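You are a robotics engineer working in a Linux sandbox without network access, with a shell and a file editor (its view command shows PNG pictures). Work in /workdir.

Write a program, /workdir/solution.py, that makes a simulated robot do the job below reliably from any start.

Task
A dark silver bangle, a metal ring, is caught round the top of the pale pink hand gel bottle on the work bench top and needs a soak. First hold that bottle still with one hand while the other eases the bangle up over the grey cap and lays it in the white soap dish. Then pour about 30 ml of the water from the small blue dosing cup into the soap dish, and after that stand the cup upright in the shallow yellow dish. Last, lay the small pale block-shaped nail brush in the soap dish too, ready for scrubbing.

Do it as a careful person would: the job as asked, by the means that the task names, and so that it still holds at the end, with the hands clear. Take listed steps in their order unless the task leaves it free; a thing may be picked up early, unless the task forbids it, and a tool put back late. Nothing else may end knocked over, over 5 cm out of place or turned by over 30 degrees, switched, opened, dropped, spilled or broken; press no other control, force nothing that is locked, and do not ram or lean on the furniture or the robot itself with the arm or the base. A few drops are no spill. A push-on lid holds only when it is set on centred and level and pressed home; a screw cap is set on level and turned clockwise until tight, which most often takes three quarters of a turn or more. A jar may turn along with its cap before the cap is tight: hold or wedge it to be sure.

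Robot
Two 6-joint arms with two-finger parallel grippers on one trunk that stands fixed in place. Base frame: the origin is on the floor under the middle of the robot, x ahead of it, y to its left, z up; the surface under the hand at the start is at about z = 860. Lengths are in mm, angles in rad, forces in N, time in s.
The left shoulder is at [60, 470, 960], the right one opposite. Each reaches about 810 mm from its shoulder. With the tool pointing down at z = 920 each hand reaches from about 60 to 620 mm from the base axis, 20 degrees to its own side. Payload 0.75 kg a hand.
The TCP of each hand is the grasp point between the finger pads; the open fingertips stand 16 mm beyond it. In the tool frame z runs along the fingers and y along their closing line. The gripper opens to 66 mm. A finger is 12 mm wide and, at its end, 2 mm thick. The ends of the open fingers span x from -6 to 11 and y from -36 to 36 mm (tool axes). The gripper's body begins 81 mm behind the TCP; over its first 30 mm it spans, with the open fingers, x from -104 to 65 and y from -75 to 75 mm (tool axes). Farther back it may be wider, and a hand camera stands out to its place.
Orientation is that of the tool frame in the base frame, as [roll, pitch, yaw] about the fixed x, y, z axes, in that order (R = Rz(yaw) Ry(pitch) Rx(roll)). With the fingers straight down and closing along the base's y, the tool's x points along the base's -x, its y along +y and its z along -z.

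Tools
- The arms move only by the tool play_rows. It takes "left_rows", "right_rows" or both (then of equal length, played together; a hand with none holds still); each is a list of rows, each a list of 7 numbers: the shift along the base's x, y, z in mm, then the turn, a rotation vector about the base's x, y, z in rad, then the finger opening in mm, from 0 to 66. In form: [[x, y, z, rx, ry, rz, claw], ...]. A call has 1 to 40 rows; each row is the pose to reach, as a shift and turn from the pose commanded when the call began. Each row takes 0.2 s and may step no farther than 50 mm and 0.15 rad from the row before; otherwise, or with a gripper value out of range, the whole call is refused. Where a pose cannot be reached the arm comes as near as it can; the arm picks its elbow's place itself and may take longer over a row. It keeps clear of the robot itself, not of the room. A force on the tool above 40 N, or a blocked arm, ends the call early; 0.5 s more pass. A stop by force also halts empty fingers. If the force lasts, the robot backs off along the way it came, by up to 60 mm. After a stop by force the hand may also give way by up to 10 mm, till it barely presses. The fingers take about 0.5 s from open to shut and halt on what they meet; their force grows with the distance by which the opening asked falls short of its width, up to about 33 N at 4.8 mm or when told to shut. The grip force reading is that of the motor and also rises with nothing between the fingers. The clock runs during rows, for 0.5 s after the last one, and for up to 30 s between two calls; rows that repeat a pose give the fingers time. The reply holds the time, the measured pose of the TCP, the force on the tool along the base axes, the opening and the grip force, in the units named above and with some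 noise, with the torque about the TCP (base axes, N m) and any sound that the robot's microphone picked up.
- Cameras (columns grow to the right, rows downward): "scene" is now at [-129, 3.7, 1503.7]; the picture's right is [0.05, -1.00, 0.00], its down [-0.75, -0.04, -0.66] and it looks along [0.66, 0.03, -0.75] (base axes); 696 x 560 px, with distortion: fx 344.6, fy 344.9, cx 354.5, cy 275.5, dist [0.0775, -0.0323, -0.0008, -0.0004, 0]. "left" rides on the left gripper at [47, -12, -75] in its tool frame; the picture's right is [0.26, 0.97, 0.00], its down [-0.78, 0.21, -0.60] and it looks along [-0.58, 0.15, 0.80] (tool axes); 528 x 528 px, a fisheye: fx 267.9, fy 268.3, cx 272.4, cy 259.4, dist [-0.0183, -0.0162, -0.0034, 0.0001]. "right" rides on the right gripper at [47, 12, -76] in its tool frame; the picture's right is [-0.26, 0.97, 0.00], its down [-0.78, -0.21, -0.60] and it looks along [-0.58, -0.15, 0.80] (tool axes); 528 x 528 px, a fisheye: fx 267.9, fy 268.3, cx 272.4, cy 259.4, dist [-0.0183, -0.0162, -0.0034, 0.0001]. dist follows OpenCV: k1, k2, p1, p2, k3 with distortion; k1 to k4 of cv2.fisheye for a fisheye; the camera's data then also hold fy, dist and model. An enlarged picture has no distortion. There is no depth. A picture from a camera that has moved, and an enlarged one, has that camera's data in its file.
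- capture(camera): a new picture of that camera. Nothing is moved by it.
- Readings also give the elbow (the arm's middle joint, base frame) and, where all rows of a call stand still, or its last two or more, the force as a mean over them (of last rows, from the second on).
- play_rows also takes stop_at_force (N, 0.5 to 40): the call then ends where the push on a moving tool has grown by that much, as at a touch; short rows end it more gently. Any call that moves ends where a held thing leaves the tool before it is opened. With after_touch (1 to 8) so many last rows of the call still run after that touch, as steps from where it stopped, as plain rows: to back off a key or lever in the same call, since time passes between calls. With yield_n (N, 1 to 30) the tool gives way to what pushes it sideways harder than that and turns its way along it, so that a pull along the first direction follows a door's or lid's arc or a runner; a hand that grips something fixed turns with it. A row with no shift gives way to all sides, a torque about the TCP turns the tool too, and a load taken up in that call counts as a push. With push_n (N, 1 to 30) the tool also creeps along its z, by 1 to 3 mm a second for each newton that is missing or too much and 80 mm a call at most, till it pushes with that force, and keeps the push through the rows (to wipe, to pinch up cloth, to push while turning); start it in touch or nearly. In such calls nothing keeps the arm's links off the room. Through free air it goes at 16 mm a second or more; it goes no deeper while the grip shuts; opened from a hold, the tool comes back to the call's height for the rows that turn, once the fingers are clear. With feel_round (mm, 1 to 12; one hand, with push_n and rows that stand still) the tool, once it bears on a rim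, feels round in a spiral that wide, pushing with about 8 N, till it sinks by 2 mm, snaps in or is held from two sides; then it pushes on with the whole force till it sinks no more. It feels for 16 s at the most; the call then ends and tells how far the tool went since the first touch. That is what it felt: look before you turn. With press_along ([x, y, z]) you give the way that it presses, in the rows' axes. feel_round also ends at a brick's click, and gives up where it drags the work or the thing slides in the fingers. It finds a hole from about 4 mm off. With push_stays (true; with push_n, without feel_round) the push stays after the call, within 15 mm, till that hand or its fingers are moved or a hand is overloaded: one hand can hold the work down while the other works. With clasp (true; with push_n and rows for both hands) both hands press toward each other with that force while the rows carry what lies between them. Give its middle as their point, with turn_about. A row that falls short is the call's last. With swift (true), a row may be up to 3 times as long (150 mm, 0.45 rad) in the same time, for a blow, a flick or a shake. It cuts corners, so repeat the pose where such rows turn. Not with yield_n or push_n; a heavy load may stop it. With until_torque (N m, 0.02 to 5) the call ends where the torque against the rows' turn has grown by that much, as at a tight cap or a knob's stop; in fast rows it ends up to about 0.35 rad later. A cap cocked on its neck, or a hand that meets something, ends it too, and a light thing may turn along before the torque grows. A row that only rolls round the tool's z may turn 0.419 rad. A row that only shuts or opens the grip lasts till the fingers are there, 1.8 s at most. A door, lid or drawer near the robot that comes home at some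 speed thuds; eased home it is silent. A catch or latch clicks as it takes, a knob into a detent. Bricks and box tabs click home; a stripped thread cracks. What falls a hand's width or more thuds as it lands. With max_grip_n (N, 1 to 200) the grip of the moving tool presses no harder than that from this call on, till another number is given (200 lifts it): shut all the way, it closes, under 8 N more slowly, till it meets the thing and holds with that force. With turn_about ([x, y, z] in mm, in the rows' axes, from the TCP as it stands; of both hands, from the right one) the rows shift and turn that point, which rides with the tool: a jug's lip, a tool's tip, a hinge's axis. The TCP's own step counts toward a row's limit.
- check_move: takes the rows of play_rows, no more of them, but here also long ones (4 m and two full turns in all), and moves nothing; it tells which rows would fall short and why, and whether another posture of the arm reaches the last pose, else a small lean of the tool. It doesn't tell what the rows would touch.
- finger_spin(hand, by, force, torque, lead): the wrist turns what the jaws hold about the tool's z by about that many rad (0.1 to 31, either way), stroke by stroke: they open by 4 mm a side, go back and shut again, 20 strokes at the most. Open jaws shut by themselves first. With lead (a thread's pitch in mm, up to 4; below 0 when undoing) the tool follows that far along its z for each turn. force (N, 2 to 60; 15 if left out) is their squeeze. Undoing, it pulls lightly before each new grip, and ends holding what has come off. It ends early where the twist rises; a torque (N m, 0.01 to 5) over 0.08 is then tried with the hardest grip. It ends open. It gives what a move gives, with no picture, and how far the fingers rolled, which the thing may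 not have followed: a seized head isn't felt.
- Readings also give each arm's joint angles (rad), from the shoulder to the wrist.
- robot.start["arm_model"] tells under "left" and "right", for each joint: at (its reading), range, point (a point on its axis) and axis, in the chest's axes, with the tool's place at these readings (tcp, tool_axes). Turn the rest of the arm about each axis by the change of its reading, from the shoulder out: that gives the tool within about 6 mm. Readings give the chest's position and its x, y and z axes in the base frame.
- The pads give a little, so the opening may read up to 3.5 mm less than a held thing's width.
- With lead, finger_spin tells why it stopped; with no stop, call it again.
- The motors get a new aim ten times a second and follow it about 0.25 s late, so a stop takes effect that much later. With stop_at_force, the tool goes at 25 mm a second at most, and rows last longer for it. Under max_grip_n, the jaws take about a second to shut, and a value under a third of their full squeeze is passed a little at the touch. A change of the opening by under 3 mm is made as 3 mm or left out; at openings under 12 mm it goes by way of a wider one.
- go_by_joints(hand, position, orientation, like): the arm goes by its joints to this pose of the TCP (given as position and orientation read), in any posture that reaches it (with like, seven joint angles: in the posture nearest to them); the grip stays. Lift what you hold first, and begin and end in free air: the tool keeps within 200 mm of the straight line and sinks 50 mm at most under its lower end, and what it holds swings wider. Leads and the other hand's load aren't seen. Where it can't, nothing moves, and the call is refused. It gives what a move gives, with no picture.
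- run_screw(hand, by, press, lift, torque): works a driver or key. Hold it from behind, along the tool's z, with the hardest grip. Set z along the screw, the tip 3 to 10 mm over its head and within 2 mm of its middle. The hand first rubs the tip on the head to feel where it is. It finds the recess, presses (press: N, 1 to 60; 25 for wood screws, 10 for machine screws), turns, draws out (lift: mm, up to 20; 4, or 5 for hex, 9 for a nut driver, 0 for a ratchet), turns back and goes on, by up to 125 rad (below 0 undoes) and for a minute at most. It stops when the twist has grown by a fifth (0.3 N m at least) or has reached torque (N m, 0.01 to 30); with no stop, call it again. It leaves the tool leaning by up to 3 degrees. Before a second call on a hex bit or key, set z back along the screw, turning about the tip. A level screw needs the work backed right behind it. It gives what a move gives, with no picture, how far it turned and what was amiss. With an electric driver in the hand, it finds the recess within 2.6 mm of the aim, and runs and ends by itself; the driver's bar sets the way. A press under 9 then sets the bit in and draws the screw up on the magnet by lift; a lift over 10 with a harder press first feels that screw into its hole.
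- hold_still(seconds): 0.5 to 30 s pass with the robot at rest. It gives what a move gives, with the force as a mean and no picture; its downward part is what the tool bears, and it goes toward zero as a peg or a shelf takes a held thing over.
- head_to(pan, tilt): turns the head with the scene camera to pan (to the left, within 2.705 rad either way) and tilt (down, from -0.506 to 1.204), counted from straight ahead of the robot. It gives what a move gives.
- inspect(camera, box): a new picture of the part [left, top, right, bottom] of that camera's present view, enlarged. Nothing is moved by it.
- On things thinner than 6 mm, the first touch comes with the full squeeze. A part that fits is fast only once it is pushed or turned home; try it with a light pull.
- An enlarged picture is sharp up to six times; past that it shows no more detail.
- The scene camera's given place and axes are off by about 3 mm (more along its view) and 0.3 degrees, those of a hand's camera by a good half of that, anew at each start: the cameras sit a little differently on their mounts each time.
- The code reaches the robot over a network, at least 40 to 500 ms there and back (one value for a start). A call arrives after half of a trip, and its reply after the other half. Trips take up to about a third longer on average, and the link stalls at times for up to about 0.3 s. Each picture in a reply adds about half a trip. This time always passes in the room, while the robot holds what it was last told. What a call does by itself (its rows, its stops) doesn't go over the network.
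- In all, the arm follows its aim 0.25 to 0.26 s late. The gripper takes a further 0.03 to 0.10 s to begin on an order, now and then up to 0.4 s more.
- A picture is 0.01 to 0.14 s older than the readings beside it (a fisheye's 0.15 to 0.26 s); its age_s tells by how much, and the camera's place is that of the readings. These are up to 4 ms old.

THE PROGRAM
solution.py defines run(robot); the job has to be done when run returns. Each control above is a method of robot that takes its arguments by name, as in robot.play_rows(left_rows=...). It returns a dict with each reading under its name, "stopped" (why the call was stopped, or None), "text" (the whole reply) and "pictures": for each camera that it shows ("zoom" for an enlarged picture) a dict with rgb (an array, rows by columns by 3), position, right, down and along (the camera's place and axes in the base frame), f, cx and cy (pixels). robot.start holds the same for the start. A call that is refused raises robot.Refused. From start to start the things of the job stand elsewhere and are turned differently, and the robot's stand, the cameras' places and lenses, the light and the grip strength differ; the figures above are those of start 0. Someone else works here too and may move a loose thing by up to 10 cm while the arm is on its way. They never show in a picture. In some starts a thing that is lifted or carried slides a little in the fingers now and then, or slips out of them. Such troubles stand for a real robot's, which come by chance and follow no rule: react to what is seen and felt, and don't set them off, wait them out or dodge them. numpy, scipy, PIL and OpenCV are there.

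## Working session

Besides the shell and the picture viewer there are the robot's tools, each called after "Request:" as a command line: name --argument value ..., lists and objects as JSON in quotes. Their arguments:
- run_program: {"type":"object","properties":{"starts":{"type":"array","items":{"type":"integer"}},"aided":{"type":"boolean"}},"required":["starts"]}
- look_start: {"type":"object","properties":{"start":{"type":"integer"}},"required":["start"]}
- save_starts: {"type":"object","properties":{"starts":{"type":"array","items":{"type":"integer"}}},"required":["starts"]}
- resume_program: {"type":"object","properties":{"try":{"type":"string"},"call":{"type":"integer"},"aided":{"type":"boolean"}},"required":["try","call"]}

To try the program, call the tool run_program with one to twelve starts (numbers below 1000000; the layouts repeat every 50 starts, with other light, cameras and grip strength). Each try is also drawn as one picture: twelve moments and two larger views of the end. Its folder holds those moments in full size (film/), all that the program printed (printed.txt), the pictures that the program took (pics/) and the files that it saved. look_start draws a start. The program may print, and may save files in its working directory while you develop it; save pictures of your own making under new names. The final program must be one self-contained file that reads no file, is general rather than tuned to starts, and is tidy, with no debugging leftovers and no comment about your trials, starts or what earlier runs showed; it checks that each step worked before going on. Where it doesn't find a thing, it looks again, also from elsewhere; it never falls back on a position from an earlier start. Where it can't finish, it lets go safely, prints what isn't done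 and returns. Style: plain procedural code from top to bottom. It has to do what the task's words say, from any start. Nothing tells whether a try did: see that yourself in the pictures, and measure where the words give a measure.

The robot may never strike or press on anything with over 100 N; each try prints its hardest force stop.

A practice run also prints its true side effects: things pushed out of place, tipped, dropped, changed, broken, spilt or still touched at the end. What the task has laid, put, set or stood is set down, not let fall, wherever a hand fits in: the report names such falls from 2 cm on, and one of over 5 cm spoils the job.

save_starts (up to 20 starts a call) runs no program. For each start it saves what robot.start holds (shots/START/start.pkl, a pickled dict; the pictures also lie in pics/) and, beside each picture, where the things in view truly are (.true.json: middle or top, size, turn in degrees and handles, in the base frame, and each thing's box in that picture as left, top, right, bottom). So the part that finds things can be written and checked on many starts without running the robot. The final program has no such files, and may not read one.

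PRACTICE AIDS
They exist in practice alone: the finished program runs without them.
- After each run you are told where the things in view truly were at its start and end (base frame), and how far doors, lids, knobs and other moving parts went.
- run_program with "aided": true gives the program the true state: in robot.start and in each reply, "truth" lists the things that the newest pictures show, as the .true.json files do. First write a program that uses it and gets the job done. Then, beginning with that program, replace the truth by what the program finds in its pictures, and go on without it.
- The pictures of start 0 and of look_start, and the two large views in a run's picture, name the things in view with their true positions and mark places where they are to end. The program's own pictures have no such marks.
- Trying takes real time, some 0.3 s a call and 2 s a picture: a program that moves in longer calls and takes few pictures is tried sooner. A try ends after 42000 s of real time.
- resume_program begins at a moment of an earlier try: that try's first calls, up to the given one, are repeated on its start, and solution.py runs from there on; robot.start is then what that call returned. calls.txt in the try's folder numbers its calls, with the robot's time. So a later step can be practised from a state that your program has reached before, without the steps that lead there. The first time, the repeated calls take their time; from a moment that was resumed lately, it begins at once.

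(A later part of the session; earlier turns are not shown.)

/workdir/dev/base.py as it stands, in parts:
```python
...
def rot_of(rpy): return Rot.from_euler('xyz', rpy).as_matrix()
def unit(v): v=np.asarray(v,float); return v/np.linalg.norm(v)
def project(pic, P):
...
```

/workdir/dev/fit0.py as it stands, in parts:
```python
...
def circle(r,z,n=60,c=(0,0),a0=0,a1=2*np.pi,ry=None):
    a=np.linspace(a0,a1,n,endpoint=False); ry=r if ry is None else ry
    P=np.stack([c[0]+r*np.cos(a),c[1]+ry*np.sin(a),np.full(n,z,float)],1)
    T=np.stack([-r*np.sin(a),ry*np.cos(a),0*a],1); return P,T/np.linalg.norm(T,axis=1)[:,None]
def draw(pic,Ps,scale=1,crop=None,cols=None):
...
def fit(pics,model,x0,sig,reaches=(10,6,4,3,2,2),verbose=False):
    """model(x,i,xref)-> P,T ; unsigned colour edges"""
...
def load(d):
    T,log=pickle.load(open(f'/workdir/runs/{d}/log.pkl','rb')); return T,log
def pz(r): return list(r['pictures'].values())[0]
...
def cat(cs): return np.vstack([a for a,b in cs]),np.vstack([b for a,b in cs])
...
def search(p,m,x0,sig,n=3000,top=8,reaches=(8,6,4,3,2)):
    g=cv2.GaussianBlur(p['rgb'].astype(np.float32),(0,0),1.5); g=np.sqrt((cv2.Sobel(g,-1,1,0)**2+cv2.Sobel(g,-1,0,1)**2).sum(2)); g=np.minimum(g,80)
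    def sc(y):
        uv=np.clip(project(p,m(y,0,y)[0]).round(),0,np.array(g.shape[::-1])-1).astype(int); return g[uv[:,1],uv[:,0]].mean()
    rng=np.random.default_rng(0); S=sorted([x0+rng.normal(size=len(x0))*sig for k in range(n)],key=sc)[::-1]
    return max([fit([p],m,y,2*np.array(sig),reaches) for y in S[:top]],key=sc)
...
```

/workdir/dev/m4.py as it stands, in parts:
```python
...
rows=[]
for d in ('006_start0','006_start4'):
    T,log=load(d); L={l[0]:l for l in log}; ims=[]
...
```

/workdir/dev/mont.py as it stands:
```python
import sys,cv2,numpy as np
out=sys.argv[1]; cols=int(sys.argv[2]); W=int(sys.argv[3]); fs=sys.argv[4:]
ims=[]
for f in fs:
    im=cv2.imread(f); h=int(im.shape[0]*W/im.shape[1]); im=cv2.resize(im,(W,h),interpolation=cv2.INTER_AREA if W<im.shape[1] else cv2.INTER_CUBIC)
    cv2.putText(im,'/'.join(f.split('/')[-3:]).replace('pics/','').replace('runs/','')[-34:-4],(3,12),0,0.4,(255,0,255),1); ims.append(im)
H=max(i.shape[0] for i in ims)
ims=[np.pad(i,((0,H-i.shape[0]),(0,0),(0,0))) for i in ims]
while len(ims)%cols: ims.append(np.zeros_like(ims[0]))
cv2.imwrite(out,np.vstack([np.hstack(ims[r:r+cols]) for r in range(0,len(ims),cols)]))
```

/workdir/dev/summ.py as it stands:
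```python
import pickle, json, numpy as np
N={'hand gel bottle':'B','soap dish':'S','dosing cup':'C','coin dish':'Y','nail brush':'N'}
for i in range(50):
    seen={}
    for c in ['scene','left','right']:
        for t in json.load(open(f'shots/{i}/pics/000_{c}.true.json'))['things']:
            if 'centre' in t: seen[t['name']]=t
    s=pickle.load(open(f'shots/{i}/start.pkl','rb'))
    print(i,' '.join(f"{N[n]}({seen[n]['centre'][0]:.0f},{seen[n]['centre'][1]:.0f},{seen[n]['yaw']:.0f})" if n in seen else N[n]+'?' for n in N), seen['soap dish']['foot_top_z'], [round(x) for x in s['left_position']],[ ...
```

View /workdir/view/a.png

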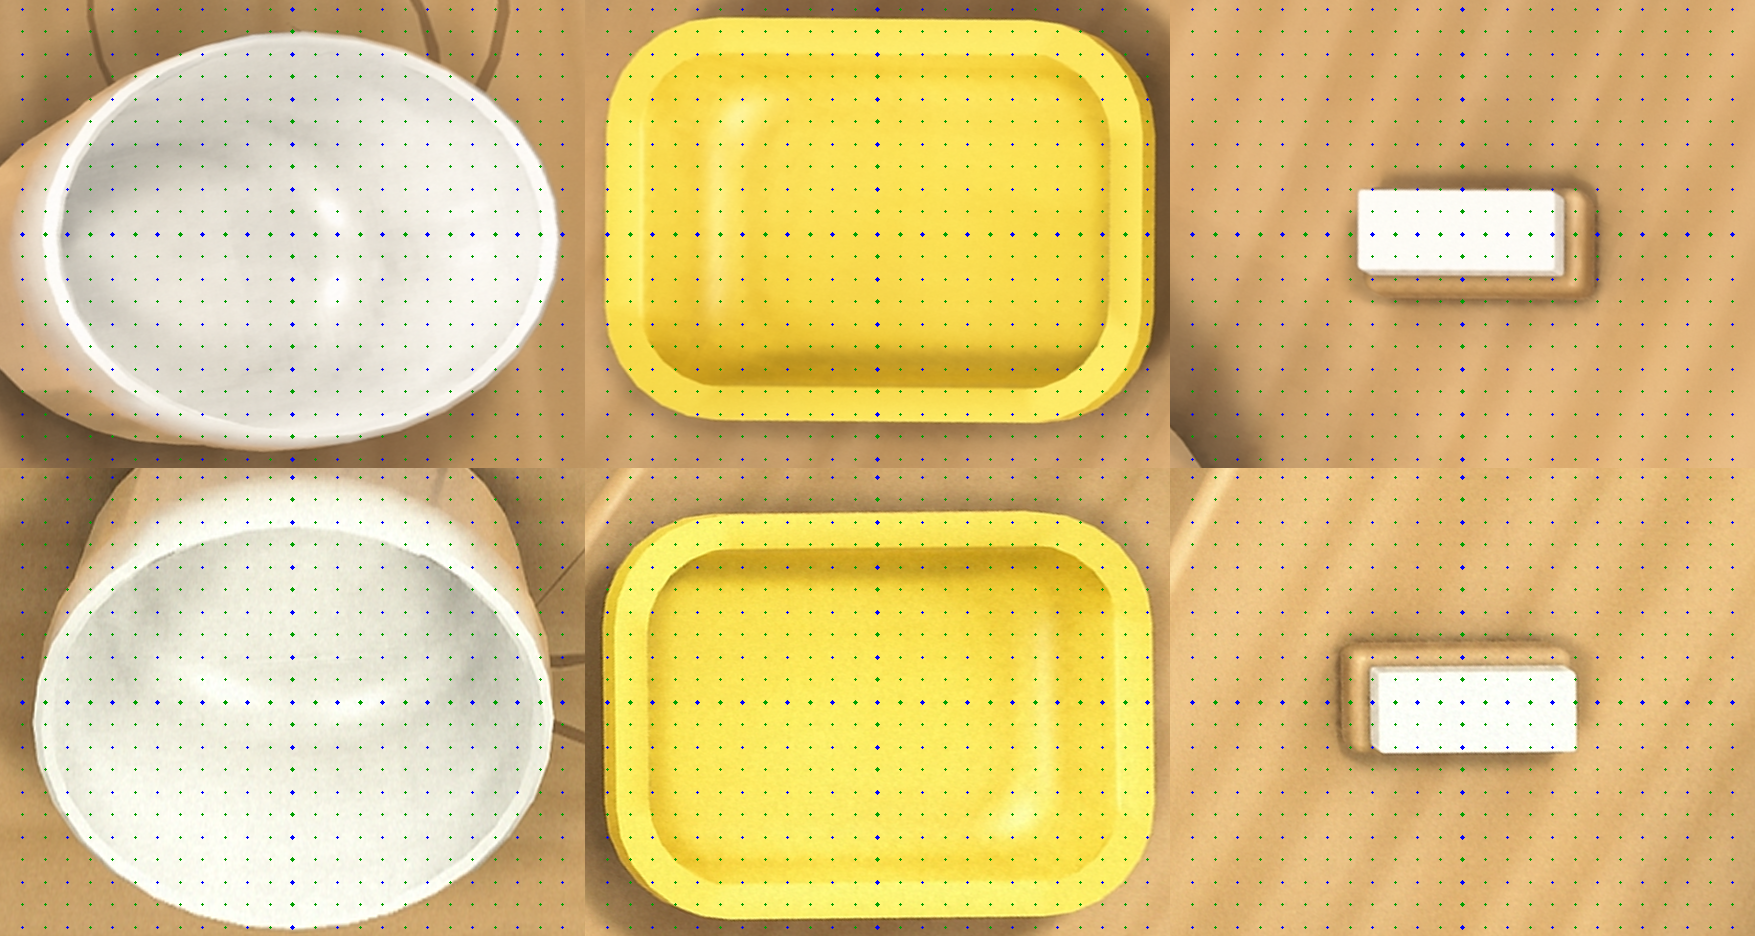

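```bash
cd /workdir/dev; rm -f ../view/*.png; cat > m5.py <<'E'
from fit0 import *
ims=[]
T,log=load('006_start0')
F=[l for l in log if l[0]=='fingers']
for k in (0,2,4,1,3,5):
    l=F[k]; h='left' if k%2==0 else 'right'; r=l[2]; p=pz(r); q=l[1]
    R=rot_of(q[h+'_orientation']); P=np.array(q[h+'_position']); w=q[h+'_width']
    print(h,w,(R.T@(p['position']-P)).round(2),(R.T@p['along']).round(4),(R.T@p['right']).round(4),p['f'],p['cx'],p['cy'],p['rgb'].shape)
    pts=[np.array([[x,s*w/2,z] for s in(-1,1) for x in(-6,0,6)])@R.T+P for z in(16,0,-16)]
    p=dict(p); p['rgb']=(255*(p['rgb']/255.)**0.6).astype(np.uint8)
    ims.append(draw(p,pts,1.15)[100:])
cv2.imwrite('../view/a.png',np.vstack([np.hstack(ims[:3]),np.hstack(ims[3:])]))
E
python3 m5.py
```

```text
Traceback (most recent call last):
  File "/workdir/dev/m5.py", line 7, in <module>
    R=rot_of(q[h+'_orientation']); P=np.array(q[h+'_position']); w=q[h+'_width']
             ~^^^^^^^^^^^^^^^^^^
KeyError: 'left_orientation'
```

View /workdir/view/a.png

```text
The path /workdir/view/a.png does not exist. Please provide a valid path.
```

```bash
cd /workdir/dev; python3 -c "
from fit0 import *
T,log=load('006_start0')
l=log[-1]; print(l[1].keys(), l[1]['text'], l[2].keys(), l[2]['text']); print({k:v for k,v in pz(l[1]).items() if k!='rgb'});print({k:v for k,v in pz(l[2]).items() if k!='rgb'}); print(l[1]['truth'][:2])
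import pickle
for i in range(6):
    s=pickle.load(open(f'../shots/{i}/start.pkl','rb'))
    for h in('left','right'):
        R=rot_of(s[h+'_orientation']); P=np.array(s[h+'_position']); p=s['pictures'][h]
        print(h,(R.T@(p['position']-P)).round(1),(R.T@p['along']).round(3),(R.T@p['right']).round(3),p['f'],p['cx'],p['cy'],p['dist'],p['rgb'].shape)
    p=s['pictures']['scene']; print(p['f'],p['cx'],p['cy'],p['dist'],p['position'],p['rgb'].shape)
"
```

```text
dict_keys(['stopped', 'text', 'taken', 'truth', 'pictures']) taken dict_keys(['stopped', 'text', '1.64 times; it has an f, cx and cy of its own', 'truth', 'pictures']) 1.64 times; it has an f, cx and cy of its own
{'position': array([ 323.6, -272.5, 1075.3]), 'right': array([-0.6504,  0.7249,  0.2271]), 'down': array([ 0.1609, -0.1607,  0.9738]), 'along': array([ 0.7424,  0.6698, -0.0122]), 'f': 267.9, 'cx': 272.4, 'cy': 259.4, 'fy': 268.3, 'dist': array([-0.0183, -0.0162, -0.0034,  0.0001]), 'model': 'fisheye', 'age_s': 0.196}
{'position': array([ 323.6, -272.5, 1075.4]), 'right': array([-0.6504,  0.7249,  0.2271]), 'down': array([ 0.1608, -0.1608,  0.9738]), 'along': array([ 0.7424,  0.6698, -0.012 ]), 'f': 439.7, 'cx': 259.8, 'cy': 286.9, 'age_s': 0.205}
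[{'name': 'hand gel bottle', 'centre': [440.0, -150.0, 926.0], 'size': [58.0, 58.0, 133.0], 'yaw': 90.0, 'tilt': 0, 'foot_top_z': [860.0, 993.0]}, {'name': 'silver bangle', 'centre': [440.0, -150.0, 955.0], 'size': [73.0, 75.0, 14.0], 'yaw': 90.0, 'tilt': 0, 'foot_top_z': [948.0, 962.0]}]
left [ 46.2 -12.2 -75.5] [-0.575  0.153  0.803] [0.257 0.966 0.   ] 267.9 272.4 259.4 [-0.0183 -0.0162 -0.0034  0.0001] (528, 528, 3)
right [ 47.2  12.8 -75.5] [-0.576 -0.153  0.803] [-0.256  0.967  0.   ] 267.9 272.4 259.4 [-0.0183 -0.0162 -0.0034  0.0001] (528, 528, 3)
344.6 354.5 275.5 [ 0.0775 -0.0323 -0.0008 -0.0004  0.    ] [-129.     3.7 1503.7] (560, 696, 3)
left [ 47.9 -13.1 -75.7] [-0.577  0.151  0.803] [0.256 0.967 0.002] 267.9 272.4 259.4 [-0.0183 -0.0162 -0.0034  0.0001] (528, 528, 3)
right [ 47.1  12.2 -75.7] [-0.576 -0.154  0.803] [-0.256  0.967  0.001] 267.9 272.4 259.4 [-0.0183 -0.0162 -0.0034  0.0001] (528, 528, 3)
299.2 354.5 275.5 [ 0.0775 -0.0323 -0.0008 -0.0004  0.    ] [-125.3   13.6 1509.4] (560, 696, 3)
left [ 47.8 -12.1 -75.7] [-0.577  0.152  0.802] [ 0.255  0.967 -0.001] 267.9 272.4 259.4 [-0.0183 -0.0162 -0.0034  0.0001] (528, 528, 3)
right [ 47.4  12.3 -76. ] [-0.576 -0.152  0.803] [-0.256  0.967 -0.001] 267.9 272.4 259.4 [-0.0183 -0.0162 -0.0034  0.0001] (528, 528, 3)
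281.1 354.5 275.5 [ 0.0775 -0.0323 -0.0008 -0.0004  0.    ] [-128.2  -24.3 1511.1] (560, 696, 3)
left [ 47.9 -12.9 -75.2] [-0.576  0.152  0.803] [0.256 0.967 0.   ] 267.9 272.4 259.4 [-0.0183 -0.0162 -0.0034  0.0001] (528, 528, 3)
right [ 47.   11.9 -76. ] [-0.576 -0.153  0.803] [-0.256  0.967  0.   ] 267.9 272.4 259.4 [-0.0183 -0.0162 -0.0034  0.0001] (528, 528, 3)
322.2 354.5 275.5 [ 0.0775 -0.0323 -0.0008 -0.0004  0.    ] [-131.4   -3.1 1500.2] (560, 696, 3)
left [ 46.  -12.6 -75.7] [-0.575  0.152  0.804] [ 0.256  0.967 -0.   ] 267.9 272.4 259.4 [-0.0183 -0.0162 -0.0034  0.0001] (528, 528, 3)
right [ 47.1  13.1 -75.8] [-0.575 -0.154  0.803] [-0.256  0.967  0.002] 267.9 272.4 259.4 [-0.0183 -0.0162 -0.0034  0.0001] (528, 528, 3)
303.9 354.5 275.5 [ 0.0775 -0.0323 -0.0008 -0.0004  0.    ] [-138.6    3.3 1491.4] (560, 696, 3)
left [ 46.7 -13.  -75.3] [-0.577  0.153  0.802] [ 0.257  0.967 -0.   ] 267.9 272.4 259.4 [-0.0183 -0.0162 -0.0034  0.0001] (528, 528, 3)
right [ 46.9  12.6 -75.8] [-0.575 -0.153  0.803] [-0.257  0.967  0.   ] 267.9 272.4 259.4 [-0.0183 -0.0162 -0.0034  0.0001] (528, 528, 3)
298.5 354.5 275.5 [ 0.0775 -0.0323 -0.0008 -0.0004  0.    ] [-138.5    5.7 1491.7] (560, 696, 3)
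```

```bash
cd /workdir/dev; rm -f ../view/*.png; cat >> fit0.py <<'E'
def in_tool(start,h,p):
    R=rot_of(start[h+'_orientation']); P=np.array(start[h+'_position']); s=start['pictures'][h]; q=dict(p)
    q['position']=R.T@(s['position']-P)
    for k in('right','down','along'): q[k]=R.T@s[k]
    return q
E
cat > m5.py <<'E'
from fit0 import *
ims=[]
T,log=load('006_start0'); st=pickle.load(open('../shots/0/start.pkl','rb'))
F=[l for l in log if l[0]=='fingers']
for k in (0,2,4,1,3,5):
    l=F[k]; h='left' if k%2==0 else 'right'; p=in_tool(st,h,pz(l[2])); w=(66,40,20)[k//2]
    pts=[np.array([[x,s*w/2,z] for s in(-1,1) for x in(-6,0,6)]) for z in(16,0,-16)]
    p['rgb']=(255*(p['rgb']/255.)**0.6).astype(np.uint8)
    ims.append(draw(p,pts,1.15)[100:])
cv2.imwrite('../view/a.png',np.vstack([np.hstack(ims[:3]),np.hstack(ims[3:])]))
E
python3 m5.py
```

```text
(no output)
```

View /workdir/view/a.png

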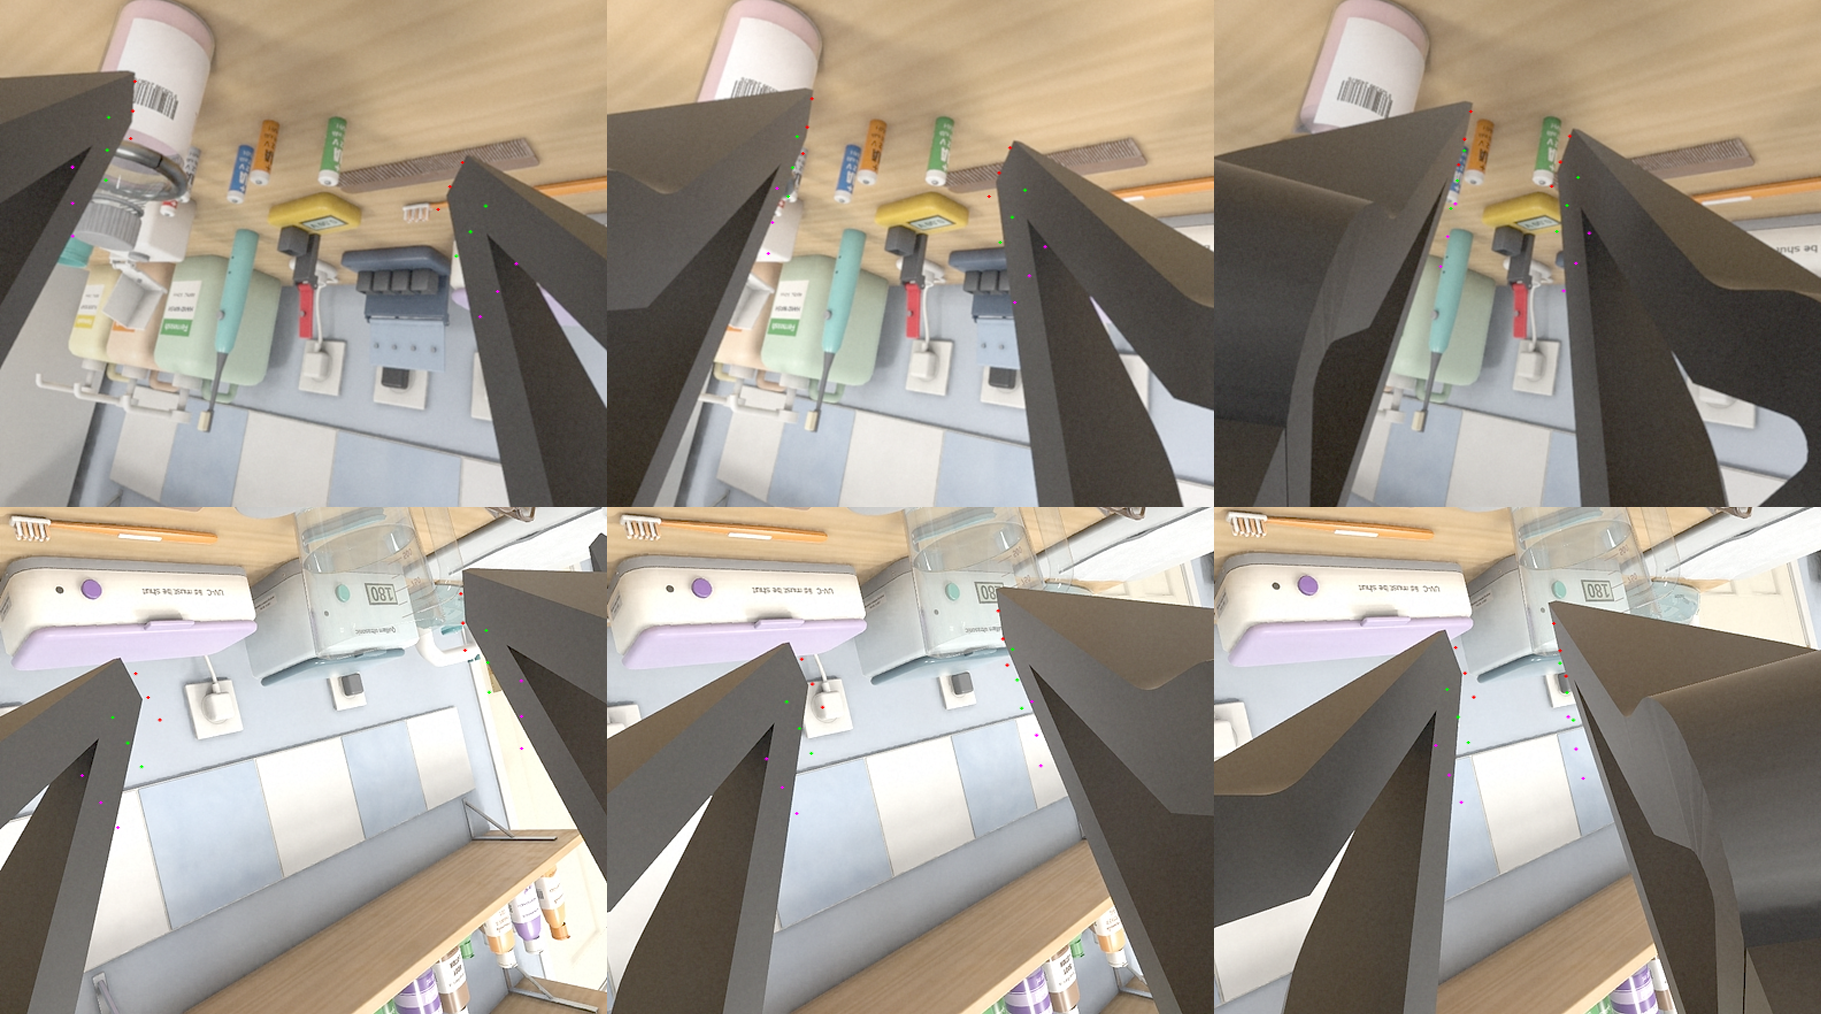

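```bash
cd /workdir/dev; rm -f ../view/*.png; cat > m6.py <<'E'
from fit0 import *
def line(A,B,n):
    A=np.array(A,float);B=np.array(B,float); s=np.linspace(0.08,0.92,n)[:,None]
    return A+s*(B-A),np.tile(unit(B-A),(n,1))
def finger(g,w):
    xa,xb,zt,sa,sb,th,so,gap,sb2=g; cs=[]
    for s in(-1,1):
        y=s*(w/2+gap)
        cs+=[line([xa,y,zt],[xb,y,zt],8),line([xa,y,zt],[xa-sa*45,y,zt-45],20),line([xb,y+s*th,zt],[xb+sb*25,y+s*(th+so*25),zt-25],14)]
    return cat(cs)
pics=[];W=[];cam=[]
for di,(d,n) in enumerate((('006_start0',0),('006_start4',4))):
    T,log=load(d); st=pickle.load(open(f'../shots/{n}/start.pkl','rb'))
    F=[l for l in log if l[0]=='fingers']
    for k in range(6):
        h='left' if k%2==0 else 'right'; p=in_tool(st,h,pz(F[k][2])); pics.append(p); W.append((66,40,20)[k//2]); cam.append(2*di+k%2)
g0=[-3,8,16,0.2,0.25,1,0.42,0,0]
offs=[]
for c in range(4):
    i=cam.index(c); m=lambda x,_,xr:(lambda PT:(PT[0]+x,PT[1]))(finger(g0,66))
    offs+=list(search(pics[i],m,np.zeros(3),[2,2,2],500,3,(14,10,8,6)))
def m(x,i,xr):
    P,T=finger(x[:9],W[i]); return P+x[9+3*cam[i]:12+3*cam[i]],T
x=fit(pics,m,np.r_[g0,offs],[1,1,1,.1,.1,1,.1,1,1]+[1]*12,(20,14,10,8,6,4,3,2),True)
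print(x[:9].round(3),x[9:].reshape(-1,3).round(2))
ims=[]
for i in (0,2,4,7,9,11):
    p=dict(pics[i]); p['rgb']=(255*(p['rgb']/255.)**0.6).astype(np.uint8); ims.append(draw(p,[m(x,i,x)[0]],1)[100:])
cv2.imwrite('../view/a.png',np.vstack([np.hstack(ims[:3]),np.hstack(ims[3:])]))
E
python3 m6.py
```

```text
[0.25, 0.08, 0.11, 0.06, 0.05, 0.04, 0.1, 0.06, 0.07, 0.09, 0.08, 0.13]
[-2.645  7.44  18.272  0.165  0.2    1.509  0.434  0.092  0.   ] [[ 0.33  0.05 -2.28]
 [ 3.95  0.22 -5.12]
 [ 0.03  0.5  -3.94]
 [-0.74 -0.66 -0.52]]
```

View /workdir/view/a.png

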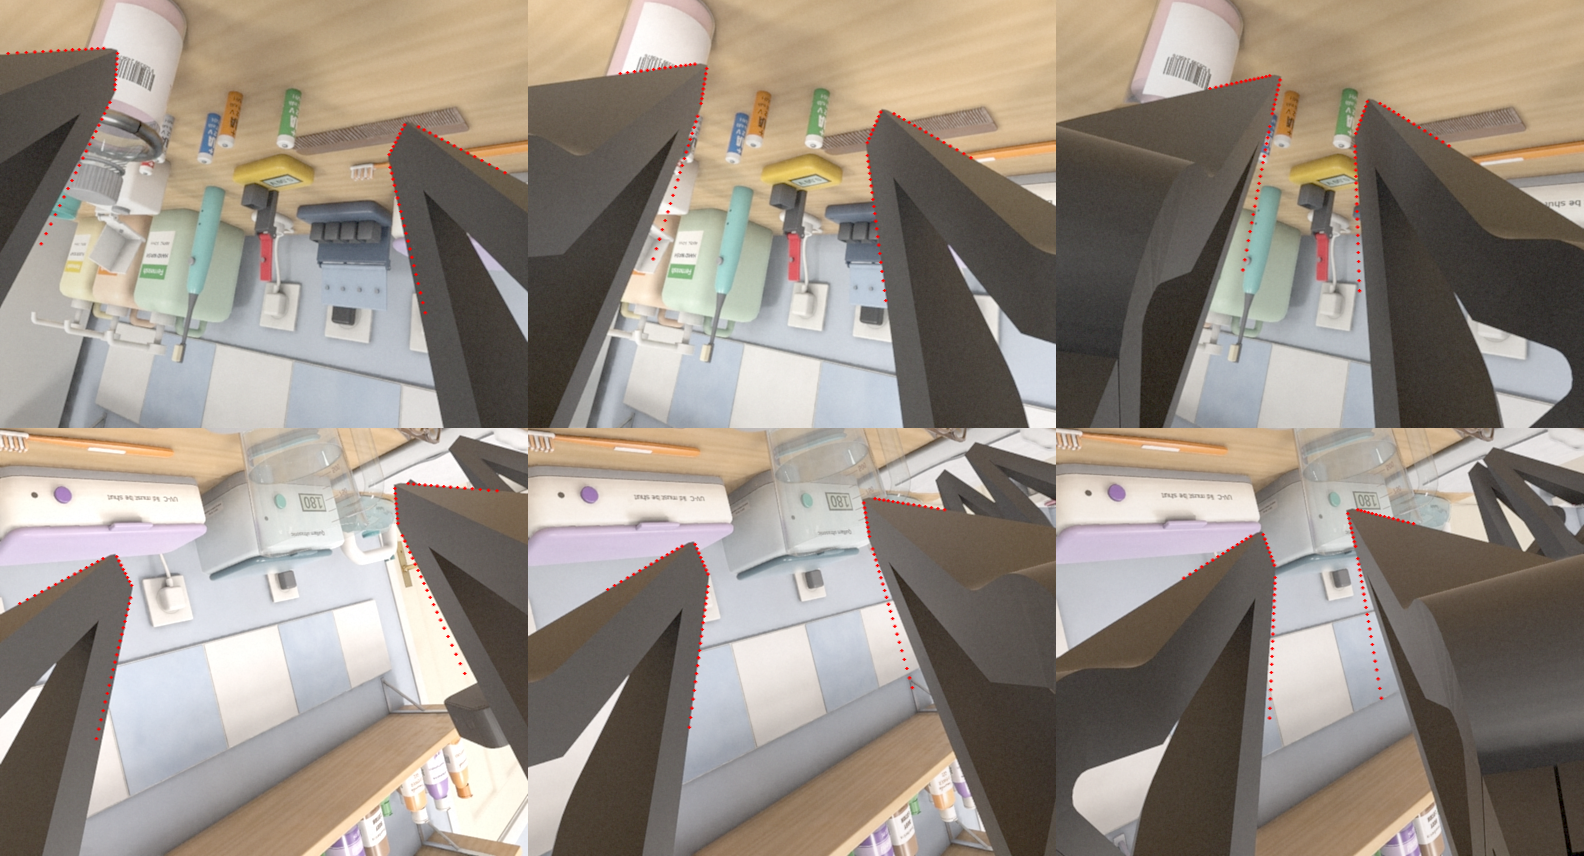

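```bash
cd /workdir/dev; rm -f ../view/*.png; python3 - <<'E'
s=open('m6.py').read()
s=s.replace("[xa-sa*45,y,zt-45]","[xa-sa*45,y+s*sb2*45,zt-45]").replace("g0=[-3,8,16,0.2,0.25,1,0.42,0,0]","g0=[-2.6,7.5,16,0.25,0.2,1.5,0.43,0,0.04]")
s=s.replace("[1,1,1,.1,.1,1,.1,1,1]+[1]*12","[1,1,.05,.1,.1,1,.1,1,.1]+[2]*12")
open('m6.py','w').write(s)
E
python3 m6.py
```

```text
[0.19, 0.1, 0.16, 0.07, 0.16, 0.09, 0.09, 0.09, 0.06, 0.06, 0.12, 0.09]
[-2.504  7.363 16.     0.358  0.199  2.179  0.435 -0.08   0.099] [[ 0.39  0.12 -0.49]
 [ 3.81 -0.05 -2.62]
 [-0.05  0.66 -1.68]
 [-0.75 -0.76  1.56]]
```

View /workdir/view/a.png

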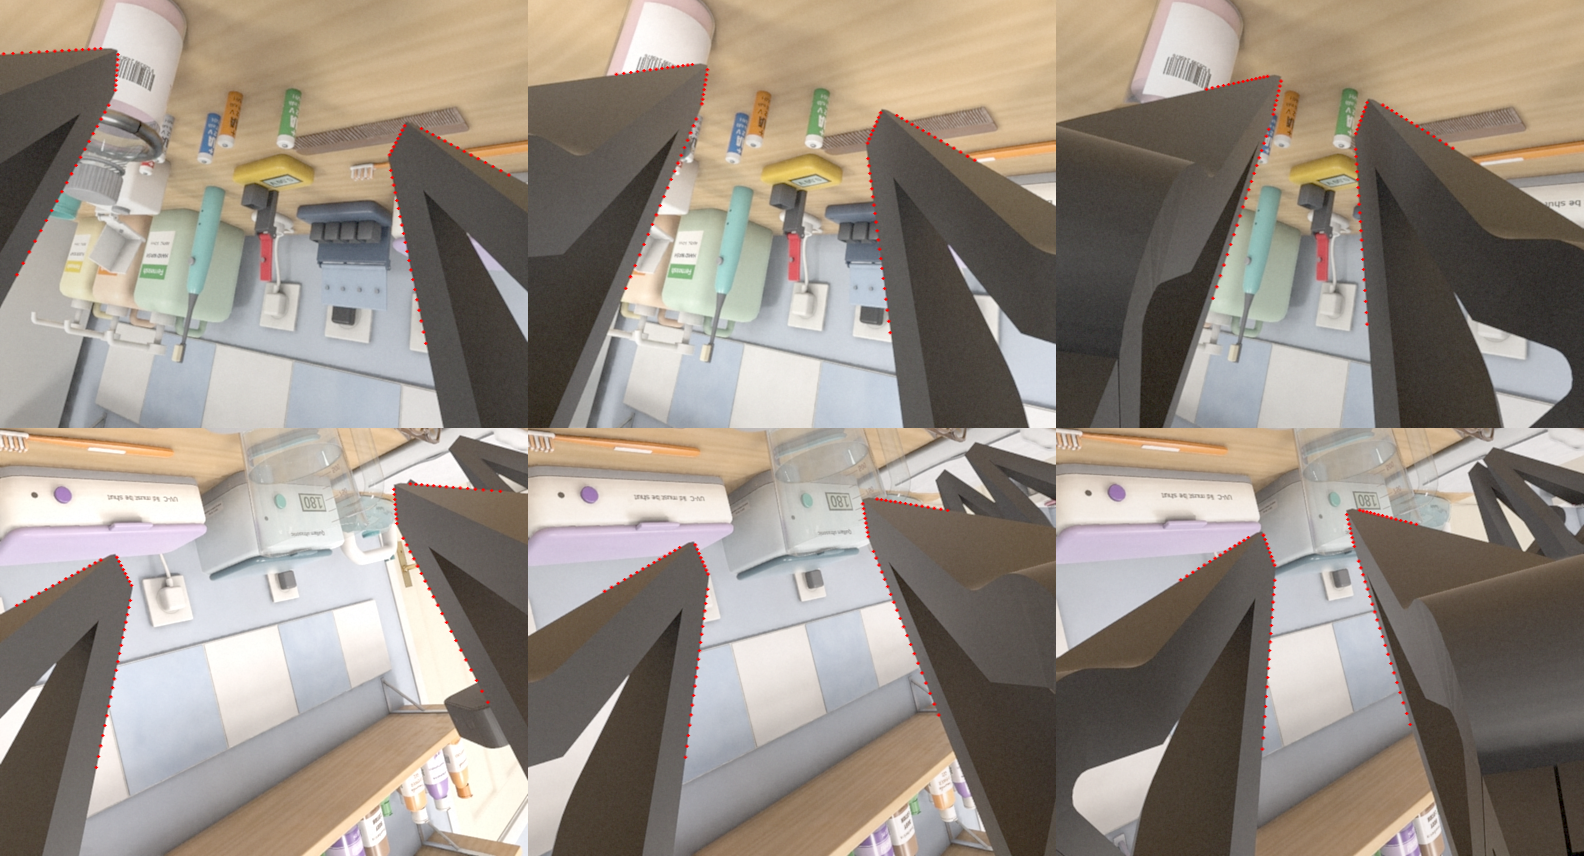

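```bash
cd /workdir
cd dev; cat > col.py <<'E'
from fit0 import *
import json, collections
D=collections.defaultdict(list)
for i in range(50):
    s=pickle.load(open(f'../shots/{i}/start.pkl','rb'))
    for cam in('scene',):
        p=s['pictures'][cam]; T={t['name']:t for t in json.load(open(f'../shots/{i}/pics/000_{cam}.true.json'))['things'] if 'centre' in t}
        im=p['rgb'].astype(float)
        def col(P):
            uv=np.clip(project(p,P).round().astype(int),0,np.array(im.shape[1::-1])-1); return im[uv[:,1],uv[:,0]]
        g=np.array([[x,y,860] for x in range(250,420,10) for y in range(-300,300,10)]); w=np.median(col(g),0)
        D['woodrgb'].append(w)
        def add(n,P):
            c=np.median(col(P),0)+3
            if c.max()>75: l=np.log(c/(w+3)); D[n].append([l[1],l[2]-l[0],l[1]-l[0]])
        for n,z,r in(('dosing cup',880,8),('coin dish',880,20),('soap dish',906,20),('nail brush',873,2),('hand gel bottle cap',996,5)):
            if n in T: add(n,circle(r,z,12,T[n]['centre'][:2])[0])
        if 'hand gel bottle' in T: b=T['hand gel bottle']['centre']; add('pink',[[b[0]-29,b[1]+3,z] for z in(880,890,900)])
    for cam in('left','right'):
        im=s['pictures'][cam]['rgb'][90:200,180:360].reshape(-1,3); D['handwood'].append(np.median(im,0))
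for n,v in D.items():
    v=np.array(v); print(n,len(v)); print(np.percentile(v,[2,10,50,90,98],axis=0).T.round(2))
for n in('woodrgb','handwood'):
    v=np.log(np.array(D[n])+3); print(n,np.percentile(v[:,2]-v[:,0],[0,10,50,90,100]).round(2),np.percentile(v[:,1]-v[:,0],[0,10,50,90,100]).round(2))
ims=[pickle.load(open(f'../shots/{i}/start.pkl','rb'))['pictures'][c]['rgb'][::2,::2,::-1] for i in range(14) for c in('left','right')]
cv2.imwrite('../view/a.png',np.vstack([np.hstack(ims[r*7:r*7+7]) for r in range(4)]))
E
python3 col.py
```

```text
woodrgb 50
[[186.86 190.9  215.5  231.1  242.1 ]
 [151.6  160.45 175.   187.   192.26]
 [ 98.67 103.9  116.75 127.1  132.02]]
dosing cup 49
[[-0.5  -0.31 -0.18 -0.12 -0.09]
 [ 0.91  0.98  1.04  1.1   1.13]
 [ 0.37  0.39  0.45  0.49  0.5 ]]
coin dish 50
[[ 0.05  0.07  0.18  0.28  0.31]
 [-0.8  -0.76 -0.66 -0.37 -0.22]
 [-0.    0.03  0.06  0.15  0.19]]
soap dish 50
[[0.04 0.12 0.24 0.32 0.34]
 [0.51 0.52 0.55 0.58 0.6 ]
 [0.15 0.16 0.2  0.21 0.23]]
nail brush 50
[[0.2  0.27 0.34 0.41 0.42]
 [0.49 0.52 0.58 0.63 0.69]
 [0.13 0.15 0.2  0.23 0.25]]
hand gel bottle cap 45
[[-0.71 -0.51 -0.14 -0.03 -0.01]
 [ 0.5   0.54  0.58  0.61  0.63]
 [ 0.14  0.16  0.2   0.22  0.22]]
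pink 50
[[-0.17 -0.13 -0.03  0.06  0.09]
 [ 0.34  0.35  0.39  0.42  0.42]
 [-0.05 -0.02  0.    0.01  0.02]]
handwood 100
[[174.88 202.8  230.   254.   254.02]
 [149.92 166.   186.5  210.   222.04]
 [ 94.98 106.8  129.   152.1  162.04]]
woodrgb [-0.77 -0.68 -0.61 -0.53 -0.51] [-0.32 -0.25 -0.21 -0.15 -0.11]
handwood [-0.77 -0.7  -0.56 -0.45 -0.38] [-0.27 -0.23 -0.19 -0.14 -0.09]
```

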